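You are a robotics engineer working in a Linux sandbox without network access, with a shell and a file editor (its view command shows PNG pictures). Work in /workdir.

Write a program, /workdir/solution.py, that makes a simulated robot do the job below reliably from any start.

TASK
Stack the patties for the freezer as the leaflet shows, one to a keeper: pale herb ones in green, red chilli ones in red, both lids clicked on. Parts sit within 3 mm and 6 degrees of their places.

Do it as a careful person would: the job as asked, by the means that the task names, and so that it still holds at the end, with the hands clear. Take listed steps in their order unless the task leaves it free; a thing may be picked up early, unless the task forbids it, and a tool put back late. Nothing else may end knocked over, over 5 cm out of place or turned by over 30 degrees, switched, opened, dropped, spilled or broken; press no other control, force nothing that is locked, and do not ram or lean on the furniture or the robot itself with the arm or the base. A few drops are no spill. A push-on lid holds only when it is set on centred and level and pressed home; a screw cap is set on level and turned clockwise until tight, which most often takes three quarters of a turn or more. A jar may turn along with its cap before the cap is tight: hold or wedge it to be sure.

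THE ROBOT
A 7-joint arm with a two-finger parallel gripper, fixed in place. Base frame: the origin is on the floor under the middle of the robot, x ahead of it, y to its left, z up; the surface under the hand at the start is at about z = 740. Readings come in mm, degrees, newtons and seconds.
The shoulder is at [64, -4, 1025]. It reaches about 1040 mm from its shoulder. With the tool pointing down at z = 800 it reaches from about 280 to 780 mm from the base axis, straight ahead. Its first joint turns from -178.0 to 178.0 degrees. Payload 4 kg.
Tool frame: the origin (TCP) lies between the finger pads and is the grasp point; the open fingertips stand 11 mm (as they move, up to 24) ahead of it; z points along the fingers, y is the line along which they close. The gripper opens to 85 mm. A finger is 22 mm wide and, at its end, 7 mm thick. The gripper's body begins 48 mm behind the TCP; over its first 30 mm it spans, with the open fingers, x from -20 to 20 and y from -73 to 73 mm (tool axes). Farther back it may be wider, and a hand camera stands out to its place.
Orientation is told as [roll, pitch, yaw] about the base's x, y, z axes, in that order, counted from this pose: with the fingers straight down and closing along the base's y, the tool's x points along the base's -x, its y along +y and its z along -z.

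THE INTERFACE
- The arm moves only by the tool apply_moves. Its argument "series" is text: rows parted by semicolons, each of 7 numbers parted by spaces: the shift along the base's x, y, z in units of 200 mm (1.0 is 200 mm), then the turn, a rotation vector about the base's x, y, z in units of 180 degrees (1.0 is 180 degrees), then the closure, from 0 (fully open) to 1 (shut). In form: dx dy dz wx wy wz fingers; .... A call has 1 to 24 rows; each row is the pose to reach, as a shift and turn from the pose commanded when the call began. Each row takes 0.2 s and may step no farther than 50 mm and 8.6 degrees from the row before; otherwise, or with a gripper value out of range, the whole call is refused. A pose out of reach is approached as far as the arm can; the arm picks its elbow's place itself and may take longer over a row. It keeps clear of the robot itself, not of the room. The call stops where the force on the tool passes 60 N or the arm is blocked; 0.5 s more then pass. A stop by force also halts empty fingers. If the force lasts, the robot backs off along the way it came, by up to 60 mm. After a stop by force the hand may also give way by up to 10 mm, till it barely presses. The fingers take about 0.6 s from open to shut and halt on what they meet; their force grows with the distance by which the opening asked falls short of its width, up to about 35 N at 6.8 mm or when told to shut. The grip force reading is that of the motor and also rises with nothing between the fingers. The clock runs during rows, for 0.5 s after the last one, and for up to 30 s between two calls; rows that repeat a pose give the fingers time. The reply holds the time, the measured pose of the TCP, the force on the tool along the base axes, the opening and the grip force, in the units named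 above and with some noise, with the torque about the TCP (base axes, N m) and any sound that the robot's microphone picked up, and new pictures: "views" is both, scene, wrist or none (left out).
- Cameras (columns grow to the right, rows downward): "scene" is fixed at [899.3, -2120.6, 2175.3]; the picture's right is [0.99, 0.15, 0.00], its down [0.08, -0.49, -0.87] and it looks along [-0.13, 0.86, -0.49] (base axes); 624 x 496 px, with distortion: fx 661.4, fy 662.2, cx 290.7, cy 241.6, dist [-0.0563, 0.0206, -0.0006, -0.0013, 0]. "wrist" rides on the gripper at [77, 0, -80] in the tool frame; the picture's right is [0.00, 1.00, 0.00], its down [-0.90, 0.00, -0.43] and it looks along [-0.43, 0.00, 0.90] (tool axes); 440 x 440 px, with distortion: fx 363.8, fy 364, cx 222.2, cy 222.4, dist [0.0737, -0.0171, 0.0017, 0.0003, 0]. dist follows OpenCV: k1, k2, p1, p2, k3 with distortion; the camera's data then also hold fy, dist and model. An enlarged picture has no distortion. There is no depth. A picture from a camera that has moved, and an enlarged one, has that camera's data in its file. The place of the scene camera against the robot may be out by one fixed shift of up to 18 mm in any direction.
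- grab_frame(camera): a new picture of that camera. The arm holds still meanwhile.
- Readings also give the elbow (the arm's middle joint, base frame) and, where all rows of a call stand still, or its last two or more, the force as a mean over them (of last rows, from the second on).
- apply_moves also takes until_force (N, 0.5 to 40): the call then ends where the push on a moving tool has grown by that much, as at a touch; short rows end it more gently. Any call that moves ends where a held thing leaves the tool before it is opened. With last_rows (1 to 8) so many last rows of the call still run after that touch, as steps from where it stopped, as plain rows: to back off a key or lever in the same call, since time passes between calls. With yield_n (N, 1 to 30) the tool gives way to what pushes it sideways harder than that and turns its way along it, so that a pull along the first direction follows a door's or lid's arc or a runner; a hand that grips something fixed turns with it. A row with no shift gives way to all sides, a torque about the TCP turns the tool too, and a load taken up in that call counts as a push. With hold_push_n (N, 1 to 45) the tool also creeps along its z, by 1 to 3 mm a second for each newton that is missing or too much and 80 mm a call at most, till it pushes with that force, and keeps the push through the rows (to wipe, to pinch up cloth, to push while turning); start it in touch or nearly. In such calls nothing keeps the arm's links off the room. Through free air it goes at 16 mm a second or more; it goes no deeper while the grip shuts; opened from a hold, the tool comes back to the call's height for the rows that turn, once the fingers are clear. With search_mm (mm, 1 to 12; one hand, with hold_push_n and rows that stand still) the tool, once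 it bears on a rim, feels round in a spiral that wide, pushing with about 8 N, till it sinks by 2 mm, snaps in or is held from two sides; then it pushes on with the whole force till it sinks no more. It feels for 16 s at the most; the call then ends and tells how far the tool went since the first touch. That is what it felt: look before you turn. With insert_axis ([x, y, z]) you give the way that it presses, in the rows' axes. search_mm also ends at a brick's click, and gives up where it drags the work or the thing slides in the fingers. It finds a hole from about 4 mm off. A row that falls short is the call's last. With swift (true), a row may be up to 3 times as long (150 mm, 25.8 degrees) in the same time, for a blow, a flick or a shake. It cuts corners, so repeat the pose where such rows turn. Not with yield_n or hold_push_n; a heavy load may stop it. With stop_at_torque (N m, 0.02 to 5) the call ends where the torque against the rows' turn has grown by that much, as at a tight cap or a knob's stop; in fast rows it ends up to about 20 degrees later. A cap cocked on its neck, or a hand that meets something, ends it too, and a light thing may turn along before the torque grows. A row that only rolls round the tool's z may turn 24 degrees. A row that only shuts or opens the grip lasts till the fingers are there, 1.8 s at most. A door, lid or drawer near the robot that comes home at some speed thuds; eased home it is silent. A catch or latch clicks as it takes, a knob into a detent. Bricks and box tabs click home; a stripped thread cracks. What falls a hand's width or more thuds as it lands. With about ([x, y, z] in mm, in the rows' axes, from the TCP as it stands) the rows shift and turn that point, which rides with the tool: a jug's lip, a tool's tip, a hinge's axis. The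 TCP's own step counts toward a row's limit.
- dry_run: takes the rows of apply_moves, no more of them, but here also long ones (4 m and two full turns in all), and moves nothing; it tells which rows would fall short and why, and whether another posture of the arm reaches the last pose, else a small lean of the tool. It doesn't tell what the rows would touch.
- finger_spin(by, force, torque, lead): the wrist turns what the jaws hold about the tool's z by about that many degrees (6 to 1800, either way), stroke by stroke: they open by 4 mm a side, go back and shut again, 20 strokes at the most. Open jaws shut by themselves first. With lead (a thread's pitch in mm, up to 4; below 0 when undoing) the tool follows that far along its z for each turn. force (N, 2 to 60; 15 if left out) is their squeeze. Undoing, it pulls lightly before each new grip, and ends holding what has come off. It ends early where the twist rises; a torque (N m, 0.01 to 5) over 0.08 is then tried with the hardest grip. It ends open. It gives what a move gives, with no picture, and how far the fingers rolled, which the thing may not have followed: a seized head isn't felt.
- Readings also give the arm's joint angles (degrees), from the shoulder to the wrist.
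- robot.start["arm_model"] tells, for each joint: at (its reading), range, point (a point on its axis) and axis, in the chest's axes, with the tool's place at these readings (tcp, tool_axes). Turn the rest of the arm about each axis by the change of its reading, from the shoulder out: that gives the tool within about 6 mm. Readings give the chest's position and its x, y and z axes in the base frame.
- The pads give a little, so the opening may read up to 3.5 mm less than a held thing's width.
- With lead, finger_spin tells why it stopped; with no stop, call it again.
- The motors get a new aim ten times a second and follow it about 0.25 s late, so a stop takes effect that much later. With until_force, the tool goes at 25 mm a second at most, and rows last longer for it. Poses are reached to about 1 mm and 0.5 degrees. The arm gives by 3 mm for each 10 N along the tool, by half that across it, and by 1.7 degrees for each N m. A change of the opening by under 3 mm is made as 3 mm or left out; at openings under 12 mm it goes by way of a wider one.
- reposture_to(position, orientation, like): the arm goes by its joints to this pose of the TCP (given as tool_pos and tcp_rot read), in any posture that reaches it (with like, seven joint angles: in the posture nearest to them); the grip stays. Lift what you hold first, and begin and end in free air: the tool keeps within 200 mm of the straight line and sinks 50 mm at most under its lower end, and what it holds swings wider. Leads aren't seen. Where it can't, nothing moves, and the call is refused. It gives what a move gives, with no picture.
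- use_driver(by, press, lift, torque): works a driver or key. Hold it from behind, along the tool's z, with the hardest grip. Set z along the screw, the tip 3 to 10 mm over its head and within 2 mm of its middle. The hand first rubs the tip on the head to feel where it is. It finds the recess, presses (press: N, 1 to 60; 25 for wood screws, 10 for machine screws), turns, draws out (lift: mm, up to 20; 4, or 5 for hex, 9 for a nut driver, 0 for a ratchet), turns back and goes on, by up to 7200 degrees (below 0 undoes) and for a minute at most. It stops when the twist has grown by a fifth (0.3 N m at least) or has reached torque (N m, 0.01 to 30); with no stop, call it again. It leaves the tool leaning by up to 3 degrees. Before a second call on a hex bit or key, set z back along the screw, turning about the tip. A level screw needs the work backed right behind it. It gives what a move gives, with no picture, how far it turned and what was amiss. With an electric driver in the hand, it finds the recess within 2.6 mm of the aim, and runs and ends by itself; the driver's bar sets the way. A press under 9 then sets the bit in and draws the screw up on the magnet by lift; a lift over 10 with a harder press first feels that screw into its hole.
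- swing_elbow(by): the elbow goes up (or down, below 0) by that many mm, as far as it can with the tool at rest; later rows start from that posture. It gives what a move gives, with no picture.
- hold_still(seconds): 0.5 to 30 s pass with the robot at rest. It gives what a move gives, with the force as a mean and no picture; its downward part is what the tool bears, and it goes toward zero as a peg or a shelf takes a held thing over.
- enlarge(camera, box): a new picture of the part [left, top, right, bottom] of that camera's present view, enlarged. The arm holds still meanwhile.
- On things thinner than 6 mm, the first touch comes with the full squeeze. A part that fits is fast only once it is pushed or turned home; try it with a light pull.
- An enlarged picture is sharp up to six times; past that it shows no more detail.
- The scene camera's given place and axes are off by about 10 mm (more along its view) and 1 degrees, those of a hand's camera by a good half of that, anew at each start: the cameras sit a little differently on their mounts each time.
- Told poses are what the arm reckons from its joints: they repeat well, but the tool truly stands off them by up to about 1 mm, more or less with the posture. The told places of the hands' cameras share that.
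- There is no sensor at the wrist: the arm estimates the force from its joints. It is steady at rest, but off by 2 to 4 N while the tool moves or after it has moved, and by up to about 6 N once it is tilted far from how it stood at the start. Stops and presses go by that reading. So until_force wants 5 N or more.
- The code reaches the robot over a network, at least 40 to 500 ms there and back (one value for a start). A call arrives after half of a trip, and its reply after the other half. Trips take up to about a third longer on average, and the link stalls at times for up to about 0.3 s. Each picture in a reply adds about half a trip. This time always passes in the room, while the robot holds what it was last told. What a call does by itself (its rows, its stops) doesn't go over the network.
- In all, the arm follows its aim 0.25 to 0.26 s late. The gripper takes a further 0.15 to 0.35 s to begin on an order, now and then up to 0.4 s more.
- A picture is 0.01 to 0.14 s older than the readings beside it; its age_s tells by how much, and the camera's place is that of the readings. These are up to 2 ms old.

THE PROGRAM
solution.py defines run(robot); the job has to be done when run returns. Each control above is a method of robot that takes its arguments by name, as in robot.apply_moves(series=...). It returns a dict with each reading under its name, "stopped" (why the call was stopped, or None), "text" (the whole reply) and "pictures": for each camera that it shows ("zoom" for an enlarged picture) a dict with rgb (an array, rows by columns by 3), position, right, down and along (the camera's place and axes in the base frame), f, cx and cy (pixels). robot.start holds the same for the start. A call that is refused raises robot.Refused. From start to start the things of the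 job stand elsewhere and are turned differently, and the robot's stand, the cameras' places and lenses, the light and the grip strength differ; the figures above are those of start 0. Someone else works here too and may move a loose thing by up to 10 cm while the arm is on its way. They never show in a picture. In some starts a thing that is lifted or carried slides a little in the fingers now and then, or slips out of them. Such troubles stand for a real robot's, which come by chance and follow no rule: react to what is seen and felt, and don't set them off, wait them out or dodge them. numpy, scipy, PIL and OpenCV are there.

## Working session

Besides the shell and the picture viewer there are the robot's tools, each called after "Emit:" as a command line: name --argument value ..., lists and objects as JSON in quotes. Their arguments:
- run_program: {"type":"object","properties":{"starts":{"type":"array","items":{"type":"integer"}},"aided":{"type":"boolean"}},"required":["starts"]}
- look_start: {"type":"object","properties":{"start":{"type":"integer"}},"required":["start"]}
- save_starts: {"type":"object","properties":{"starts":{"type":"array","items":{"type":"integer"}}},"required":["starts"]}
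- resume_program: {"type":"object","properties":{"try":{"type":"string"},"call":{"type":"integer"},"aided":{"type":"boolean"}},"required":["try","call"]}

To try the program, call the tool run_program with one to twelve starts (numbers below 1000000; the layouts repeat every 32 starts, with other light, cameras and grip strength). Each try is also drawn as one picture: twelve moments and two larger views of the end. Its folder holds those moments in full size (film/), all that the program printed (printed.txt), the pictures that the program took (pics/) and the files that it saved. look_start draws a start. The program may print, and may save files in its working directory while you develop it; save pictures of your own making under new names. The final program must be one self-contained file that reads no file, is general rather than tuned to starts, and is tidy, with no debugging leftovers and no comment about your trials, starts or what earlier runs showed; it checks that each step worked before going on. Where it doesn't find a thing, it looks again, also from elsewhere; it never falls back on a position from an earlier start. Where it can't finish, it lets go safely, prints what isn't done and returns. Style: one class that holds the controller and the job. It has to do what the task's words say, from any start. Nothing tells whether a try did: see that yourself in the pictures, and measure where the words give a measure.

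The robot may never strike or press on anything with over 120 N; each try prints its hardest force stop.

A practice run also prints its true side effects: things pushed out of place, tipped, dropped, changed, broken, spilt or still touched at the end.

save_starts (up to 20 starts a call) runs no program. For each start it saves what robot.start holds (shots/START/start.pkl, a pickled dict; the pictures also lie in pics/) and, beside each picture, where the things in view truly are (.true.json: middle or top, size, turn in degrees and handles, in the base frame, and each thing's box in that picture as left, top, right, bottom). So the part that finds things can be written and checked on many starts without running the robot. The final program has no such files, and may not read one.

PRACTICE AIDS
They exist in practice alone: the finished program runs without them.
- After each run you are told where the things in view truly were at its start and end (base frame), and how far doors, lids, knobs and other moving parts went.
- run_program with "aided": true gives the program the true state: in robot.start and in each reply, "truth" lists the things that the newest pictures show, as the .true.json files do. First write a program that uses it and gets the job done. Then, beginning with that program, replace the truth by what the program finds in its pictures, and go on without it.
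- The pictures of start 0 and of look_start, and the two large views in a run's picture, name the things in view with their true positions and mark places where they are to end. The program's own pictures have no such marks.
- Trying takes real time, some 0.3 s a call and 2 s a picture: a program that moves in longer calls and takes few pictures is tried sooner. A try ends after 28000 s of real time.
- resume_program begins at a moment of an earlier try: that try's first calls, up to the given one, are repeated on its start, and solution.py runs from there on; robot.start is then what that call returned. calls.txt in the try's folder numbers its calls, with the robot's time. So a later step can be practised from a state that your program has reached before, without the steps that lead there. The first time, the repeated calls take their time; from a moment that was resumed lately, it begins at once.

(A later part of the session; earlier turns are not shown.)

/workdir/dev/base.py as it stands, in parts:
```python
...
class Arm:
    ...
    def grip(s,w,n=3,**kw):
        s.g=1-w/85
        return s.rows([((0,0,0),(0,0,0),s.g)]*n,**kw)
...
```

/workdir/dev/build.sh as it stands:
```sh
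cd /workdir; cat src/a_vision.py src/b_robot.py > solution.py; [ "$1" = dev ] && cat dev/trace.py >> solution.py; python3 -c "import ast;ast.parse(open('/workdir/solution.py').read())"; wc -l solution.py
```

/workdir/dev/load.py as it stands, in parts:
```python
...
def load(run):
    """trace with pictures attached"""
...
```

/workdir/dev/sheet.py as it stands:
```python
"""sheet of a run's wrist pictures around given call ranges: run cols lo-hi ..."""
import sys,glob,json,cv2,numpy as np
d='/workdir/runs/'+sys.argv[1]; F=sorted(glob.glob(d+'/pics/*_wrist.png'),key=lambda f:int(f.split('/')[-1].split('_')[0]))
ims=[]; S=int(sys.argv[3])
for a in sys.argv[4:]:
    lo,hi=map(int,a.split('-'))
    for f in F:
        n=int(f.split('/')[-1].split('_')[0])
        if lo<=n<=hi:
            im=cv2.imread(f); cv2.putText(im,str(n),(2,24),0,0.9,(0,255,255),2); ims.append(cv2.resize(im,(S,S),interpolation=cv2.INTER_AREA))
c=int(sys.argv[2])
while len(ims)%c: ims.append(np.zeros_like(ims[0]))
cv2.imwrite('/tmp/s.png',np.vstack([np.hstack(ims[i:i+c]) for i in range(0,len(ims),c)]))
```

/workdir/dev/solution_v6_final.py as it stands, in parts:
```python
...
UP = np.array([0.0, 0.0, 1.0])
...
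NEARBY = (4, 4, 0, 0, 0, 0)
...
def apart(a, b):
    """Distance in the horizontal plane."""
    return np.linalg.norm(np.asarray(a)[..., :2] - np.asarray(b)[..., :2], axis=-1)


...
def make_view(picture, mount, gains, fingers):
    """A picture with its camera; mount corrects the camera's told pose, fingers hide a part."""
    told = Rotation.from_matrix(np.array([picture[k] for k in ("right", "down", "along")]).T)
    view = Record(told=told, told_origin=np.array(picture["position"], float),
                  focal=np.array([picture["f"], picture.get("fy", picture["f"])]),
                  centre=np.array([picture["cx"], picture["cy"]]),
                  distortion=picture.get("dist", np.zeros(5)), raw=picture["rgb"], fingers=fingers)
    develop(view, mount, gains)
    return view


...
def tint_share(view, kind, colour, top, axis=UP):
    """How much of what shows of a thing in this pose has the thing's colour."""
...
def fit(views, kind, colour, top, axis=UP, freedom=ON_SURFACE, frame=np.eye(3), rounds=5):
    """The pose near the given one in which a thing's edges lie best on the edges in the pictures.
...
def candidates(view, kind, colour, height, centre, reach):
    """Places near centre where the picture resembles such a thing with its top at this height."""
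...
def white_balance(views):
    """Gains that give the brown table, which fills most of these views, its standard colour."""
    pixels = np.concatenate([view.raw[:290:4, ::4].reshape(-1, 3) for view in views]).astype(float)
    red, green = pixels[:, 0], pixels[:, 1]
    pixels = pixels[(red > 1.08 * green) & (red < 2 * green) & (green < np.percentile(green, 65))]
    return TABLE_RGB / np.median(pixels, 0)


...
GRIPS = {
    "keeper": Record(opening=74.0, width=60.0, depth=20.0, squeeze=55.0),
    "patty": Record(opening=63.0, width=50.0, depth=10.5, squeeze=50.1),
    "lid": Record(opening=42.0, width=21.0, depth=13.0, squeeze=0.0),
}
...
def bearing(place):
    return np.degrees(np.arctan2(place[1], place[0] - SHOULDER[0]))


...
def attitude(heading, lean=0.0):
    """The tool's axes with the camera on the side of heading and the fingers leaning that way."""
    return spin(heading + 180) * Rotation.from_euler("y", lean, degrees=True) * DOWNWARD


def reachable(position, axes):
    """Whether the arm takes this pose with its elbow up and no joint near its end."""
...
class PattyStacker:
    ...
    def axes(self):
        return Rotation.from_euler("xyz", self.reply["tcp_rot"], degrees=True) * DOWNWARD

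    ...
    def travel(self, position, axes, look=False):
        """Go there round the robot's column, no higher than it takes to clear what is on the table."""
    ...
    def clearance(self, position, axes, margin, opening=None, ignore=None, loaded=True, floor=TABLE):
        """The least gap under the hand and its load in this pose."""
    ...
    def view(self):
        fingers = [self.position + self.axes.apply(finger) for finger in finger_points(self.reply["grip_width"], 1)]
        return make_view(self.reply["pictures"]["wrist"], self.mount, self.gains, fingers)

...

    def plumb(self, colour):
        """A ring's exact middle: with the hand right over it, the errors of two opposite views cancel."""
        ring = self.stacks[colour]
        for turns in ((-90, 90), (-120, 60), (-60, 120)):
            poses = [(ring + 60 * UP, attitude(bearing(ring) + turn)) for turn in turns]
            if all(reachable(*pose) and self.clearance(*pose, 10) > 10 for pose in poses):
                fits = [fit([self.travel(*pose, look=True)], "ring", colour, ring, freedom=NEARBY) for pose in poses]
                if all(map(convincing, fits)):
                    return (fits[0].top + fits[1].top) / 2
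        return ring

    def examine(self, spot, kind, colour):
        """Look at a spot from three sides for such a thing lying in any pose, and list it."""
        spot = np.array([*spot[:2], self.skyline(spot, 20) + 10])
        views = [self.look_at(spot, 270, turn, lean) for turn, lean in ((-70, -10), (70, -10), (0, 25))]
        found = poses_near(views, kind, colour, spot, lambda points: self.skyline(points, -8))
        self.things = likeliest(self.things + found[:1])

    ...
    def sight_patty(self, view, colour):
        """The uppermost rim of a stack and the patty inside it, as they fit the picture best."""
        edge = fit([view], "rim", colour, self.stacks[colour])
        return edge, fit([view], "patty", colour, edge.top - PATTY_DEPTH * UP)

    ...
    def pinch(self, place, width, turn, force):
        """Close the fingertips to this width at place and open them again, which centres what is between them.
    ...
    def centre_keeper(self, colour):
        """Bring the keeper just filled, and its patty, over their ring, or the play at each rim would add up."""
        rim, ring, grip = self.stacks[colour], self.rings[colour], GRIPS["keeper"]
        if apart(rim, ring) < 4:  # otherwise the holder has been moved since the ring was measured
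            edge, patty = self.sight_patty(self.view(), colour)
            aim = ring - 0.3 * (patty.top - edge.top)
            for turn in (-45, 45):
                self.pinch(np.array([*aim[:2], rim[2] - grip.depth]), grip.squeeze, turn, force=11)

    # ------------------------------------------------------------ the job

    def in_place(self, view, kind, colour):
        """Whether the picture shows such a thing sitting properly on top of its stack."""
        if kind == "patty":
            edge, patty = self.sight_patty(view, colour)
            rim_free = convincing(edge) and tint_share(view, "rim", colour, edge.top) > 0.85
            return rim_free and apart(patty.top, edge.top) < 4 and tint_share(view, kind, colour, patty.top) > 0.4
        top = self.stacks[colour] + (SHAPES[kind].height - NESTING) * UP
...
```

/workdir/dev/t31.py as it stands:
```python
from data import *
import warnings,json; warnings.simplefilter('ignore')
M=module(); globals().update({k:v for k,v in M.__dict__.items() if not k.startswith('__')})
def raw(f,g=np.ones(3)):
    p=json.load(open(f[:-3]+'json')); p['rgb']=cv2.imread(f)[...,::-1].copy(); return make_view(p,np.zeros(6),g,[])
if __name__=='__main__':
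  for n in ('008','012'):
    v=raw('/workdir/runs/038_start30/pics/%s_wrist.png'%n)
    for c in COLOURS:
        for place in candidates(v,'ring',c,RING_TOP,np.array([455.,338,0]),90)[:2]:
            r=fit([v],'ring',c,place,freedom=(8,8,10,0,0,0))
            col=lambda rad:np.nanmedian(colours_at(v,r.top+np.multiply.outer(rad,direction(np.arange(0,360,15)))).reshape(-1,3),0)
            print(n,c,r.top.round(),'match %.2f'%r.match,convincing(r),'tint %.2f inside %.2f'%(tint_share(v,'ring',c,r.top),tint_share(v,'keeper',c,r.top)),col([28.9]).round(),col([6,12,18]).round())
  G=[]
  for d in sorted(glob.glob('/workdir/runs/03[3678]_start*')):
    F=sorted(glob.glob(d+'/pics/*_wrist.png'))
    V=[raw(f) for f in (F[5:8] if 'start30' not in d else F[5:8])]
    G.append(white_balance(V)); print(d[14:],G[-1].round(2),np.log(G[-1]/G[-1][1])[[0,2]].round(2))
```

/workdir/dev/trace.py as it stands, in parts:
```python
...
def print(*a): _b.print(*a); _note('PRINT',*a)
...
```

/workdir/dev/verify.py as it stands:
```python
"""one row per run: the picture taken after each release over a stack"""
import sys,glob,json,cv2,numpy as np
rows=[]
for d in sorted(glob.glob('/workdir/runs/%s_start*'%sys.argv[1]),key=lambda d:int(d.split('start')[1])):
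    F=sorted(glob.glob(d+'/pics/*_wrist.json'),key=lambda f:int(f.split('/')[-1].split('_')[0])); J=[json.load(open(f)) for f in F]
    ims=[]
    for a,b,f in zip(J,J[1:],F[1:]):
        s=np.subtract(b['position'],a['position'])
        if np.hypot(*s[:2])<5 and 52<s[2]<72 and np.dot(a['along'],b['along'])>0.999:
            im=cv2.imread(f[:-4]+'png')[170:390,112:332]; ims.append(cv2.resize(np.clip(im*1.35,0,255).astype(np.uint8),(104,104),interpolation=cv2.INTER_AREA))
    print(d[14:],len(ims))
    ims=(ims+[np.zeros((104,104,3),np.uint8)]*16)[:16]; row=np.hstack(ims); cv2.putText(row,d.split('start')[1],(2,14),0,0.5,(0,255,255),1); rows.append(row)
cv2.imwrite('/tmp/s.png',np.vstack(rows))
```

Emit:
run_program --starts '[1036,1037,1038,1039,1040,1041,1042,1043,1044,1045]'

```text
start 1036: the program ran to its end; ended at 877 s after 456 calls; force stops 0; side effects: none; picture: runs/052_start1036/film.png
truly, at the start (base frame, mm): keeper holder middle [552.0, 377.0, 749.0], turned -34.0 degrees; green keeper middle [332.0, 403.0, 758.0], turned 135.0 degrees; herb patty middle [127.0, 468.0, 749.0], turned -33.0 degrees; green keeper middle [220.0, 527.0, 758.0], turned -23.0 degrees; herb patty middle [304.0, 757.0, 749.0], turned -96.0 degrees; green keeper middle [244.0, 675.0, 758.0], turned 161.0 degrees; herb patty middle [349.0, 565.0, 755.0], turned -168.0 degrees; red keeper middle [510.0, 157.0, 758.0], turned -127.0 degrees; chilli patty middle [857.0, 259.0, 749.0], turned 156.0 degrees; red keeper middle [712.0, 13.0, 758.0], turned 29.0 degrees; chilli patty middle [602.0, 191.0, 749.0], turned 93.0 degrees; red keeper middle [652.0, 104.0, 758.0], turned -155.0 degrees; chilli patty middle [850.0, 112.0, 749.0], turned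 -120.0 degrees; green lid middle [371.0, 318.0, 752.0], turned 108.0 degrees; red lid middle [459.0, 273.0, 752.0], turned 117.0 degrees; patty plate middle [407.0, 576.0, 747.0], turned 147.0 degrees
truly, at the end (base frame, mm): keeper holder middle [552.0, 377.0, 749.0], turned -34.0 degrees; green keeper middle [511.0, 414.0, 770.0], turned 122.0 degrees; green keeper middle [511.0, 415.0, 800.0], turned -55.0 degrees; green keeper middle [512.0, 415.0, 830.0], turned 130.0 degrees; red keeper middle [603.0, 352.0, 770.0], turned -113.0 degrees; red keeper middle [602.0, 353.0, 830.0], turned 63.0 degrees; red keeper middle [603.0, 353.0, 800.0], turned -133.0 degrees; green lid middle [512.0, 415.0, 854.0], turned 105.0 degrees; red lid middle [602.0, 353.0, 854.0], turned 116.0 degrees
Both stacks are filled and closed.

start 1037: the program ran to its end; ended at 840 s after 442 calls; force stops 0; side effects: none; picture: runs/052_start1037/film.png
truly, at the start (base frame, mm): keeper holder middle [461.0, 60.0, 749.0], turned -94.0 degrees; green keeper middle [573.0, 102.0, 758.0], turned 79.0 degrees; herb patty middle [608.0, 467.0, 749.0], turned -165.0 degrees; green keeper middle [371.0, 322.0, 758.0], turned -59.0 degrees; herb patty middle [531.0, 292.0, 754.0], turned 39.0 degrees; green keeper middle [407.0, 472.0, 758.0], turned -81.0 degrees; herb patty middle [487.0, 504.0, 749.0], turned -77.0 degrees; red keeper middle [325.0, -106.0, 758.0], turned 69.0 degrees; chilli patty middle [292.0, -315.0, 749.0], turned 23.0 degrees; red keeper middle [621.0, 2.0, 758.0], turned 20.0 degrees; chilli patty middle [490.0, -227.0, 754.0], turned -132.0 degrees; red keeper middle [363.0, -225.0, 758.0], turned -163.0 degrees; chilli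 patty middle [687.0, -292.0, 749.0], turned -147.0 degrees; green lid middle [382.0, 230.0, 752.0], turned 169.0 degrees; red lid middle [337.0, 42.0, 752.0], turned -129.0 degrees; patty plate middle [518.0, -205.0, 747.0], turned 90.0 degrees
truly, at the end (base frame, mm): keeper holder middle [461.0, 60.0, 749.0], turned -94.0 degrees; green keeper middle [473.0, 114.0, 770.0], turned 85.0 degrees; green keeper middle [472.0, 115.0, 800.0], turned -89.0 degrees; green keeper middle [472.0, 115.0, 830.0], turned -119.0 degrees; red keeper middle [464.0, 5.0, 800.0], turned 92.0 degrees; red keeper middle [464.0, 5.0, 770.0], turned 19.0 degrees; red keeper middle [464.0, 5.0, 830.0], turned -125.0 degrees; green lid middle [472.0, 115.0, 854.0], turned 150.0 degrees; red lid middle [464.0, 5.0, 854.0], turned -153.0 degrees; patty plate middle [518.0, -205.0, 747.0], turned 90.0 degrees
Both stacks are filled and closed.

start 1038: the program ran to its end; ended at 768 s after 445 calls; force stops 0; side effects: none; picture: runs/052_start1038/film.png
truly, at the start (base frame, mm): keeper holder middle [551.0, 237.0, 749.0], turned -45.0 degrees; green keeper middle [334.0, 196.0, 758.0], turned -60.0 degrees; herb patty middle [416.0, 356.0, 755.0], turned -168.0 degrees; green keeper middle [288.0, 288.0, 758.0], turned -113.0 degrees; herb patty middle [591.0, 362.0, 749.0], turned -142.0 degrees; green keeper middle [168.0, 458.0, 758.0], turned 112.0 degrees; herb patty middle [367.0, 570.0, 749.0], turned 116.0 degrees; red keeper middle [703.0, 242.0, 758.0], turned -71.0 degrees; chilli patty middle [888.0, 190.0, 749.0], turned -110.0 degrees; red keeper middle [638.0, -85.0, 758.0], turned -56.0 degrees; chilli patty middle [682.0, -164.0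, 749.0], turned -164.0 degrees; red keeper middle [824.0, -130.0, 758.0], turned -51.0 degrees; chilli patty middle [777.0, 76.0, 754.0], turned 108.0 degrees; green lid middle [458.0, 149.0, 752.0], turned -166.0 degrees; red lid middle [535.0, 76.0, 752.0], turned 19.0 degrees
truly, at the end (base frame, mm): keeper holder middle [551.0, 237.0, 749.0], turned -45.0 degrees; green keeper middle [518.0, 282.0, 770.0], turned -67.0 degrees; green keeper middle [518.0, 283.0, 800.0], turned -134.0 degrees; green keeper middle [518.0, 282.0, 830.0], turned 66.0 degrees; red keeper middle [595.0, 204.0, 770.0], turned -55.0 degrees; red keeper middle [596.0, 205.0, 800.0], turned -29.0 degrees; red keeper middle [596.0, 204.0, 830.0], turned -19.0 degrees; green lid middle [518.0, 282.0, 854.0], turned -154.0 degrees; red lid middle [596.0, 204.0, 854.0], turned 30.0 degrees
Both stacks are filled and closed.

start 1039: the program ran to its end; ended at 757 s after 394 calls; force stops 0; side effects: none; picture: runs/052_start1039/film.png
truly, at the start (base frame, mm): keeper holder middle [597.0, 439.0, 749.0], turned 41.0 degrees; green keeper middle [438.0, 368.0, 758.0], turned 135.0 degrees; herb patty middle [431.0, 534.0, 754.0], turned 135.0 degrees; green keeper middle [328.0, 415.0, 758.0], turned 107.0 degrees; herb patty middle [292.0, 619.0, 749.0], turned -164.0 degrees; green keeper middle [235.0, 532.0, 758.0], turned 71.0 degrees; herb patty middle [381.0, 480.0, 749.0], turned 39.0 degrees; red keeper middle [640.0, 141.0, 758.0], turned 137.0 degrees; chilli patty middle [896.0, 155.0, 754.0], turned -64.0 degrees; red keeper middle [661.0, 36.0, 758.0], turned 68.0 degrees; chilli patty middle [680.0, 328.0, 749.0], turned -97.0 degrees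; red keeper middle [748.0, -18.0, 758.0], turned -158.0 degrees; chilli patty middle [550.0, 160.0, 749.0], turned 51.0 degrees; green lid middle [497.0, 296.0, 752.0], turned -47.0 degrees; red lid middle [605.0, 236.0, 752.0], turned 101.0 degrees
truly, at the end (base frame, mm): keeper holder middle [597.0, 439.0, 749.0], turned 41.0 degrees; green keeper middle [551.0, 409.0, 770.0], turned 130.0 degrees; green keeper middle [551.0, 410.0, 800.0], turned 90.0 degrees; green keeper middle [551.0, 409.0, 830.0], turned 39.0 degrees; red keeper middle [634.0, 481.0, 770.0], turned 164.0 degrees; red keeper middle [635.0, 482.0, 800.0], turned 72.0 degrees; red keeper middle [635.0, 482.0, 830.0], turned -116.0 degrees; green lid middle [551.0, 409.0, 854.0], turned -24.0 degrees; red lid middle [635.0, 482.0, 854.0], turned 84.0 degrees
Both stacks are filled and closed.

start 1040: the program ran to its end; ended at 763 s after 443 calls; force stops 0; side effects: none; picture: runs/052_start1040/film.png
truly, at the start (base frame, mm): keeper holder middle [493.0, -50.0, 749.0], turned -90.0 degrees; green keeper middle [311.0, 124.0, 758.0], turned -26.0 degrees; herb patty middle [627.0, 64.0, 749.0], turned 161.0 degrees; green keeper middle [322.0, 241.0, 758.0], turned 40.0 degrees; herb patty middle [631.0, 334.0, 749.0], turned -71.0 degrees; green keeper middle [478.0, 436.0, 758.0], turned 86.0 degrees; herb patty middle [424.0, 187.0, 755.0], turned -14.0 degrees; red keeper middle [333.0, -301.0, 758.0], turned 11.0 degrees; chilli patty middle [381.0, -495.0, 749.0], turned -136.0 degrees; red keeper middle [369.0, -101.0, 758.0], turned 56.0 degrees; chilli patty middle [374.0, -392.0, 749.0], turned -180.0 degrees; red keeper middle [365.0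, -204.0, 758.0], turned 151.0 degrees; chilli patty middle [502.0, -483.0, 749.0], turned -158.0 degrees; green lid middle [359.0, 5.0, 752.0], turned 37.0 degrees; red lid middle [609.0, -120.0, 752.0], turned 109.0 degrees; patty plate middle [530.0, -310.0, 747.0], turned 90.0 degrees
truly, at the end (base frame, mm): keeper holder middle [493.0, -50.0, 749.0], turned -90.0 degrees; green keeper middle [500.0, 6.0, 770.0], turned -53.0 degrees; green keeper middle [500.0, 5.0, 800.0], turned -3.0 degrees; green keeper middle [500.0, 5.0, 830.0], turned 39.0 degrees; red keeper middle [500.0, -104.0, 830.0], turned 45.0 degrees; red keeper middle [500.0, -104.0, 770.0], turned 62.0 degrees; red keeper middle [500.0, -104.0, 800.0], turned 172.0 degrees; green lid middle [500.0, 5.0, 854.0], turned 70.0 degrees; red lid middle [500.0, -104.0, 854.0], turned 108.0 degrees; patty plate middle [530.0, -310.0, 747.0], turned 90.0 degrees
Both stacks are filled and closed.

start 1041: the program ran to its end; ended at 885 s after 490 calls; force stops 0; side effects: none; picture: runs/052_start1041/film.png
truly, at the start (base frame, mm): keeper holder middle [514.0, 423.0, 749.0], turned 160.0 degrees; green keeper middle [234.0, 391.0, 758.0], turned 119.0 degrees; herb patty middle [294.0, 635.0, 754.0], turned 37.0 degrees; green keeper middle [127.0, 494.0, 758.0], turned 142.0 degrees; herb patty middle [245.0, 567.0, 755.0], turned 140.0 degrees; green keeper middle [198.0, 749.0, 758.0], turned -104.0 degrees; herb patty middle [429.0, 633.0, 749.0], turned -113.0 degrees; red keeper middle [450.0, 169.0, 758.0], turned -166.0 degrees; chilli patty middle [838.0, 218.0, 749.0], turned 163.0 degrees; red keeper middle [535.0, 82.0, 758.0], turned 179.0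 degrees; chilli patty middle [752.0, 78.0, 749.0], turned -150.0 degrees; red keeper middle [665.0, -34.0, 758.0], turned 160.0 degrees; chilli patty middle [621.0, 209.0, 754.0], turned -42.0 degrees; green lid middle [338.0, 367.0, 752.0], turned 148.0 degrees; red lid middle [414.0, 274.0, 752.0], turned 48.0 degrees; patty plate middle [297.0, 594.0, 747.0], turned 135.0 degrees
truly, at the end (base frame, mm): keeper holder middle [514.0, 423.0, 749.0], turned 160.0 degrees; green keeper middle [563.0, 398.0, 770.0], turned 94.0 degrees; green keeper middle [563.0, 398.0, 800.0], turned 96.0 degrees; green keeper middle [563.0, 398.0, 830.0], turned -145.0 degrees; red keeper middle [460.0, 434.0, 770.0], turned -165.0 degrees; red keeper middle [460.0, 435.0, 800.0], turned -143.0 degrees; red keeper middle [460.0, 435.0, 830.0], turned -147.0 degrees; green lid middle [563.0, 398.0, 854.0], turned 116.0 degrees; red lid middle [460.0, 435.0, 854.0], turned 58.0 degrees
red keeper: it slipped out of the fingers
chilli patty: it does not sit properly
Both stacks are filled and closed.

start 1042: the program ran to its end; ended at 857 s after 398 calls; force stops 0; side effects: none; picture: runs/052_start1042/film.png
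truly, at the start (base frame, mm): keeper holder middle [473.0, 308.0, 749.0], turned -130.0 degrees; green keeper middle [378.0, 418.0, 758.0], turned 123.0 degrees; herb patty middle [198.0, 540.0, 754.0], turned 136.0 degrees; green keeper middle [110.0, 447.0, 758.0], turned 10.0 degrees; herb patty middle [141.0, 634.0, 749.0], turned -39.0 degrees; green keeper middle [47.0, 512.0, 758.0], turned 51.0 degrees; herb patty middle [284.0, 563.0, 754.0], turned 115.0 degrees; red keeper middle [393.0, 153.0, 758.0], turned -154.0 degrees; chilli patty middle [443.0, 17.0, 749.0], turned 8.0 degrees; red keeper middle [501.0, 103.0, 758.0], turned 120.0 degrees; chilli patty middle [666.0, 316.0, 749.0], turned 44.0 degrees; red keeper middle [610.0, -4.0, 758.0], turned 19.0 degrees; chilli patty middle [719.0, 14.0, 749.0], turned -112.0 degrees; green lid middle [278.0, 374.0, 752.0], turned -112.0 degrees; red lid middle [293.0, 242.0, 752.0], turned -3.0 degrees; patty plate middle [629.0, 191.0, 747.0], turned 135.0 degrees
truly, at the end (base frame, mm): keeper holder middle [473.0, 308.0, 749.0], turned -130.0 degrees; green keeper middle [515.0, 345.0, 770.0], turned 73.0 degrees; green keeper middle [515.0, 345.0, 800.0], turned -71.0 degrees; green keeper middle [515.0, 345.0, 830.0], turned -38.0 degrees; red keeper middle [443.0, 262.0, 830.0], turned -144.0 degrees; red keeper middle [444.0, 261.0, 770.0], turned 141.0 degrees; red keeper middle [444.0, 261.0, 800.0], turned 54.0 degrees; green lid middle [515.0, 345.0, 854.0], turned -169.0 degrees; red lid middle [443.0, 262.0, 854.0], turned -15.0 degrees; patty plate middle [629.0, 191.0, 747.0], turned 135.0 degrees
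Both stacks are filled and closed.

start 1043: the program ran to its end; ended at 883 s after 442 calls; force stops 0; side effects: none; picture: runs/052_start1043/film.png
truly, at the start (base frame, mm): keeper holder middle [518.0, 423.0, 749.0], turned -44.0 degrees; green keeper middle [292.0, 390.0, 758.0], turned -5.0 degrees; herb patty middle [420.0, 603.0, 755.0], turned 138.0 degrees; green keeper middle [227.0, 466.0, 758.0], turned -61.0 degrees; herb patty middle [618.0, 521.0, 749.0], turned -155.0 degrees; green keeper middle [150.0, 637.0, 758.0], turned 110.0 degrees; herb patty middle [404.0, 729.0, 749.0], turned 113.0 degrees; red keeper middle [529.0, 111.0, 758.0], turned -56.0 degrees; chilli patty middle [711.0, 254.0, 754.0], turned -61.0 degrees; red keeper middle [761.0, 23.0, 758.0], turned 108.0 degrees; chilli patty middle [747.0, 408.0, 749.0], turned -71.0 degrees; red keeper middle [589.0, 173.0, 758.0], turned -141.0 degrees; chilli patty middle [666.0, 64.0, 749.0], turned -20.0 degrees; green lid middle [386.0, 335.0, 752.0], turned -92.0 degrees; red lid middle [491.0, 289.0, 752.0], turned -34.0 degrees; patty plate middle [363.0, 615.0, 747.0], turned 129.0 degrees
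truly, at the end (base frame, mm): keeper holder middle [518.0, 423.0, 749.0], turned -44.0 degrees; green keeper middle [484.0, 466.0, 770.0], turned -15.0 degrees; green keeper middle [484.0, 467.0, 800.0], turned -85.0 degrees; green keeper middle [483.0, 467.0, 830.0], turned 78.0 degrees; red keeper middle [564.0, 390.0, 800.0], turned -33.0 degrees; red keeper middle [563.0, 390.0, 830.0], turned 145.0 degrees; red keeper middle [563.0, 390.0, 770.0], turned -122.0 degrees; green lid middle [483.0, 467.0, 854.0], turned -89.0 degrees; red lid middle [563.0, 390.0, 854.0], turned -13.0 degrees
Both stacks are filled and closed.

start 1044: the program ran to its end; ended at 758 s after 380 calls; force stops 0; side effects: none; picture: runs/052_start1044/film.png
truly, at the start (base frame, mm): keeper holder middle [481.0, 344.0, 749.0], turned -39.0 degrees; green keeper middle [265.0, 339.0, 758.0], turned -49.0 degrees; herb patty middle [447.0, 692.0, 749.0], turned 47.0 degrees; green keeper middle [336.0, 274.0, 758.0], turned -68.0 degrees; herb patty middle [491.0, 503.0, 749.0], turned -8.0 degrees; green keeper middle [188.0, 664.0, 758.0], turned 147.0 degrees; herb patty middle [212.0, 426.0, 749.0], turned 124.0 degrees; red keeper middle [487.0, 176.0, 758.0], turned 41.0 degrees; chilli patty middle [392.0, 197.0, 749.0], turned -21.0 degrees; red keeper middle [824.0, 45.0, 758.0], turned -120.0 degrees; red keeper middle [673.0, -46.0, 758.0], turned 168.0 degrees; chilli patty middle [652.0, 175.0, 754.0], turned -16.0 degrees; green lid middle [612.0, 427.0, 752.0], turned -25.0 degrees; red lid middle [604.0, 53.0, 752.0], turned -142.0 degrees; patty plate middle [332.0, 559.0, 747.0], turned 135.0 degrees
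truly, at the end (base frame, mm): keeper holder middle [493.0, 291.0, 749.0], turned -40.0 degrees; green keeper middle [457.0, 331.0, 800.0], turned -65.0 degrees; green keeper middle [456.0, 331.0, 770.0], turned 109.0 degrees; green keeper middle [457.0, 332.0, 830.0], turned 119.0 degrees; red keeper middle [541.0, 262.0, 770.0], turned 47.0 degrees; red keeper middle [541.0, 264.0, 830.0], turned -93.0 degrees; red keeper middle [541.0, 263.0, 800.0], turned -158.0 degrees; green lid middle [457.0, 332.0, 854.0], turned -22.0 degrees; red lid middle [541.0, 264.0, 854.0], turned -119.0 degrees
green keeper: it slipped out of the fingers
Both stacks are filled and closed.

start 1045: the program ran to its end; ended at 859 s after 414 calls; force stops 0; side effects: none; picture: runs/052_start1045/film.png
truly, at the start (base frame, mm): keeper holder middle [494.0, 42.0, 749.0], turned -91.0 degrees; green keeper middle [346.0, 197.0, 758.0], turned -83.0 degrees; herb patty middle [619.0, 88.0, 749.0], turned -144.0 degrees; green keeper middle [327.0, 316.0, 758.0], turned 95.0 degrees; herb patty middle [438.0, 477.0, 749.0], turned 90.0 degrees; green keeper middle [334.0, 516.0, 758.0], turned -39.0 degrees; herb patty middle [603.0, 263.0, 755.0], turned -53.0 degrees; red keeper middle [374.0, -103.0, 758.0], turned 69.0 degrees; chilli patty middle [499.0, -194.0, 754.0], turned 91.0 degrees; red keeper middle [394.0, -217.0, 758.0], turned -162.0 degrees; chilli patty middle [464.0, -324.0, 749.0], turned 90.0 degrees; red keeper middle [338.0, -359.0, 758.0], turned 118.0 degrees; chilli patty middle [673.0, -355.0, 749.0], turned 101.0 degrees; green lid middle [337.0, 109.0, 752.0], turned -103.0 degrees; red lid middle [339.0, -2.0, 752.0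], turned -34.0 degrees; patty plate middle [551.0, 290.0, 747.0], turned 82.0 degrees
truly, at the end (base frame, mm): keeper holder middle [494.0, 43.0, 749.0], turned -91.0 degrees; green keeper middle [503.0, 98.0, 770.0], turned -106.0 degrees; green keeper middle [504.0, 98.0, 800.0], turned 57.0 degrees; green keeper middle [503.0, 99.0, 830.0], turned -88.0 degrees; red keeper middle [501.0, -12.0, 770.0], turned 88.0 degrees; red keeper middle [502.0, -12.0, 800.0], turned -128.0 degrees; red keeper middle [502.0, -12.0, 830.0], turned 167.0 degrees; green lid middle [503.0, 99.0, 854.0], turned -112.0 degrees; red lid middle [502.0, -12.0, 854.0], turned -34.0 degrees; patty plate middle [546.0, -181.0, 747.0], turned 91.0 degrees; leaflet middle [795.0, -28.0, 873.0], turned -88.0 degrees
Both stacks are filled and closed.
```

```bash
cd /workdir/dev && grep -n reposture ../runs/052_start1041/calls.txt ../runs/052_start1044/calls.txt | cut -d/ -f3-; cat > t55.py <<'E'
"""replay the patty check on the pictures after release (told camera only)"""
from t31 import *
for run in sys.argv[1:]:
    d='/workdir/runs/'+run
    F=sorted(glob.glob(d+'/pics/*_wrist.png'),key=lambda f:int(f.split('/')[-1].split('_')[0])); J=[json.load(open(f[:-3]+'json')) for f in F]
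    n0=next(i for i in range(3,12) if abs(np.hypot(J[i]['position'][0]-60,J[i]['position'][1])-np.hypot(J[1]['position'][0]-60,J[1]['position'][1]))>150)
    g=white_balance([raw(f) for f in F[n0:n0+3]]); k=0
    for a,b,f in zip(J,J[1:],F[1:]):
        s=np.subtract(b['position'],a['position'])
        if np.hypot(*s[:2])<5 and 52<s[2]<72 and np.dot(a['along'],b['along'])>0.999:
            k+=1
            if k%4==0 and k<13:
                v=raw(f,g); z=788+30*(k//4-1); c=v.origin+v.axes[:,2]*(z-v.origin[2])/v.axes[2,2]
                e=max((fit([v],'rim','red',p,freedom=(5,5,10,0,0,0)) for p in candidates(v,'rim','red',z,c,50)),key=lambda t:t.score*(tint_share(v,'patty','red',t.top-8*UP)>0.2))
                p=fit([v],'patty','red',e.top-8*UP)
                print(run,f[-13:-10],'match %.2f seen %.2f tint %.2f off %.1f pmatch %.2f ptint %.2f'%(e.match,e.seen,tint_share(v,'rim','red',e.top),apart(p.top,e.top),p.match,tint_share(v,'patty','red',p.top)))
E
OMP_NUM_THREADS=1 python3 t55.py 051_start1032 052_start1041; python3 sheet.py 052_start1044 8 170 5-62
```

```text
052_start1041/calls.txt:2:2 8.0 s reposture_to
052_start1041/calls.txt:51:51 149.8 s reposture_to
052_start1041/calls.txt:306:306 572.0 s reposture_to
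052_start1041/calls.txt:490:490 884.6 s reposture_to
052_start1044/calls.txt:2:2 8.8 s reposture_to
052_start1044/calls.txt:57:57 199.4 s reposture_to
052_start1044/calls.txt:380:380 757.9 s reposture_to
051_start1032 154 match 0.87 seen 1.00 tint 1.00 off 2.0 pmatch 0.80 ptint 0.99
051_start1032 279 match 0.96 seen 1.00 tint 1.00 off 1.1 pmatch 0.45 ptint 1.00
051_start1032 397 match 0.93 seen 1.00 tint 1.00 off 6.4 pmatch 0.54 ptint 0.88
052_start1041 168 match 0.97 seen 1.00 tint 1.00 off 1.8 pmatch 0.78 ptint 0.82
052_start1041 345 match 1.00 seen 1.00 tint 1.00 off 6.2 pmatch 0.49 ptint 0.90
052_start1041 477 match 0.97 seen 1.00 tint 1.00 off 0.6 pmatch 0.64 ptint 0.82
```

View /tmp/s.png

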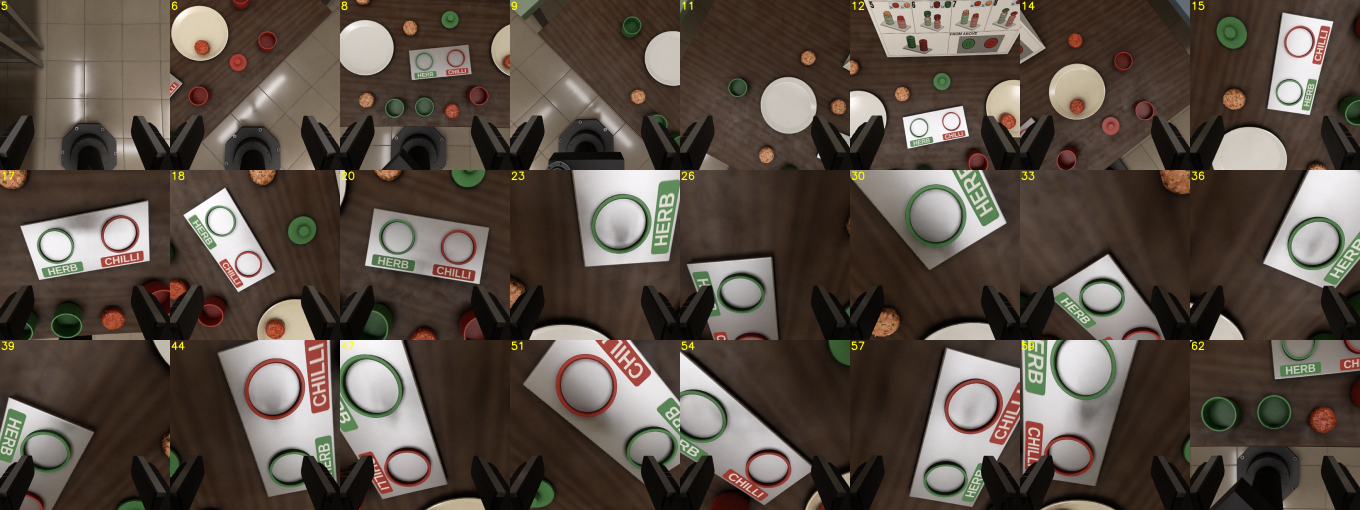

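```bash
cd /workdir && python3 - <<'E'
def rep(a,b):
    global s
    assert s.count(a)==1,a
    s=s.replace(a,b)
p='src/b_robot.py'; s=open(p).read()
a=s.index('    def plumb(self'); b=s.index('    def examine(self')
s=s[:a]+'''    def plumb(self, colour):
        """The exact middle of a stack's top: with the hand right over it, the errors of two opposite views cancel."""
        rim, kind = self.stacks[colour], "rim" if self.done[colour] else "ring"
        for turns in ((-90, 90), (-120, 60), (-60, 120)):
            poses = [(rim + 60 * UP, attitude(bearing(rim) + turn)) for turn in turns]
            if all(reachable(*pose) and self.clearance(*pose, 10) > 10 for pose in poses):
                fits = [fit([self.travel(*pose, look=True)], kind, colour, rim, freedom=NEARBY) for pose in poses]
                if all(map(convincing, fits)):
                    return (fits[0].top + fits[1].top) / 2
        return rim

'''+s[b:]
a=s.index('        rim, ring, grip = self.stacks'); b=s.index('    # ------------------------------------------------------------ the job')
s=s[:a]+'''        rim, grip = self.stacks[colour], GRIPS["keeper"]
        edge, patty = self.sight_patty(self.view(), colour)
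        if apart(rim, self.rings[colour]) > 4:  # the holder has been moved: go by this keeper from now on
            self.rings[colour] = self.plumb(colour)
        aim = self.rings[colour] - 0.3 * (patty.top - edge.top)
        for turn in (-45, 45):
            self.pinch(np.array([*aim[:2], rim[2] - grip.depth]), grip.squeeze, turn, force=11)

'''+s[b:]
open(p,'w').write(s)
E
sh dev/build.sh && awk 'length>120' solution.py; grep -n "truth\|pickle\|open(" solution.py; cp solution.py dev/solution_v7_final.py; diff dev/solution_v6_final.py solution.py | grep -c '^[<>]'; cd dev; python3 verify.py 052 | awk '{printf "%s ",$2}'; python3 -c "
import cv2; i=cv2.imread('/tmp/s.png')[:,:1456]; cv2.imwrite('/tmp/s.png',cv2.resize(i,None,fx=.7,fy=.7,interpolation=cv2.INTER_AREA))"
```

```text
1281 solution.py
23
14 14 14 13 14 14 14 14 14 14 
```

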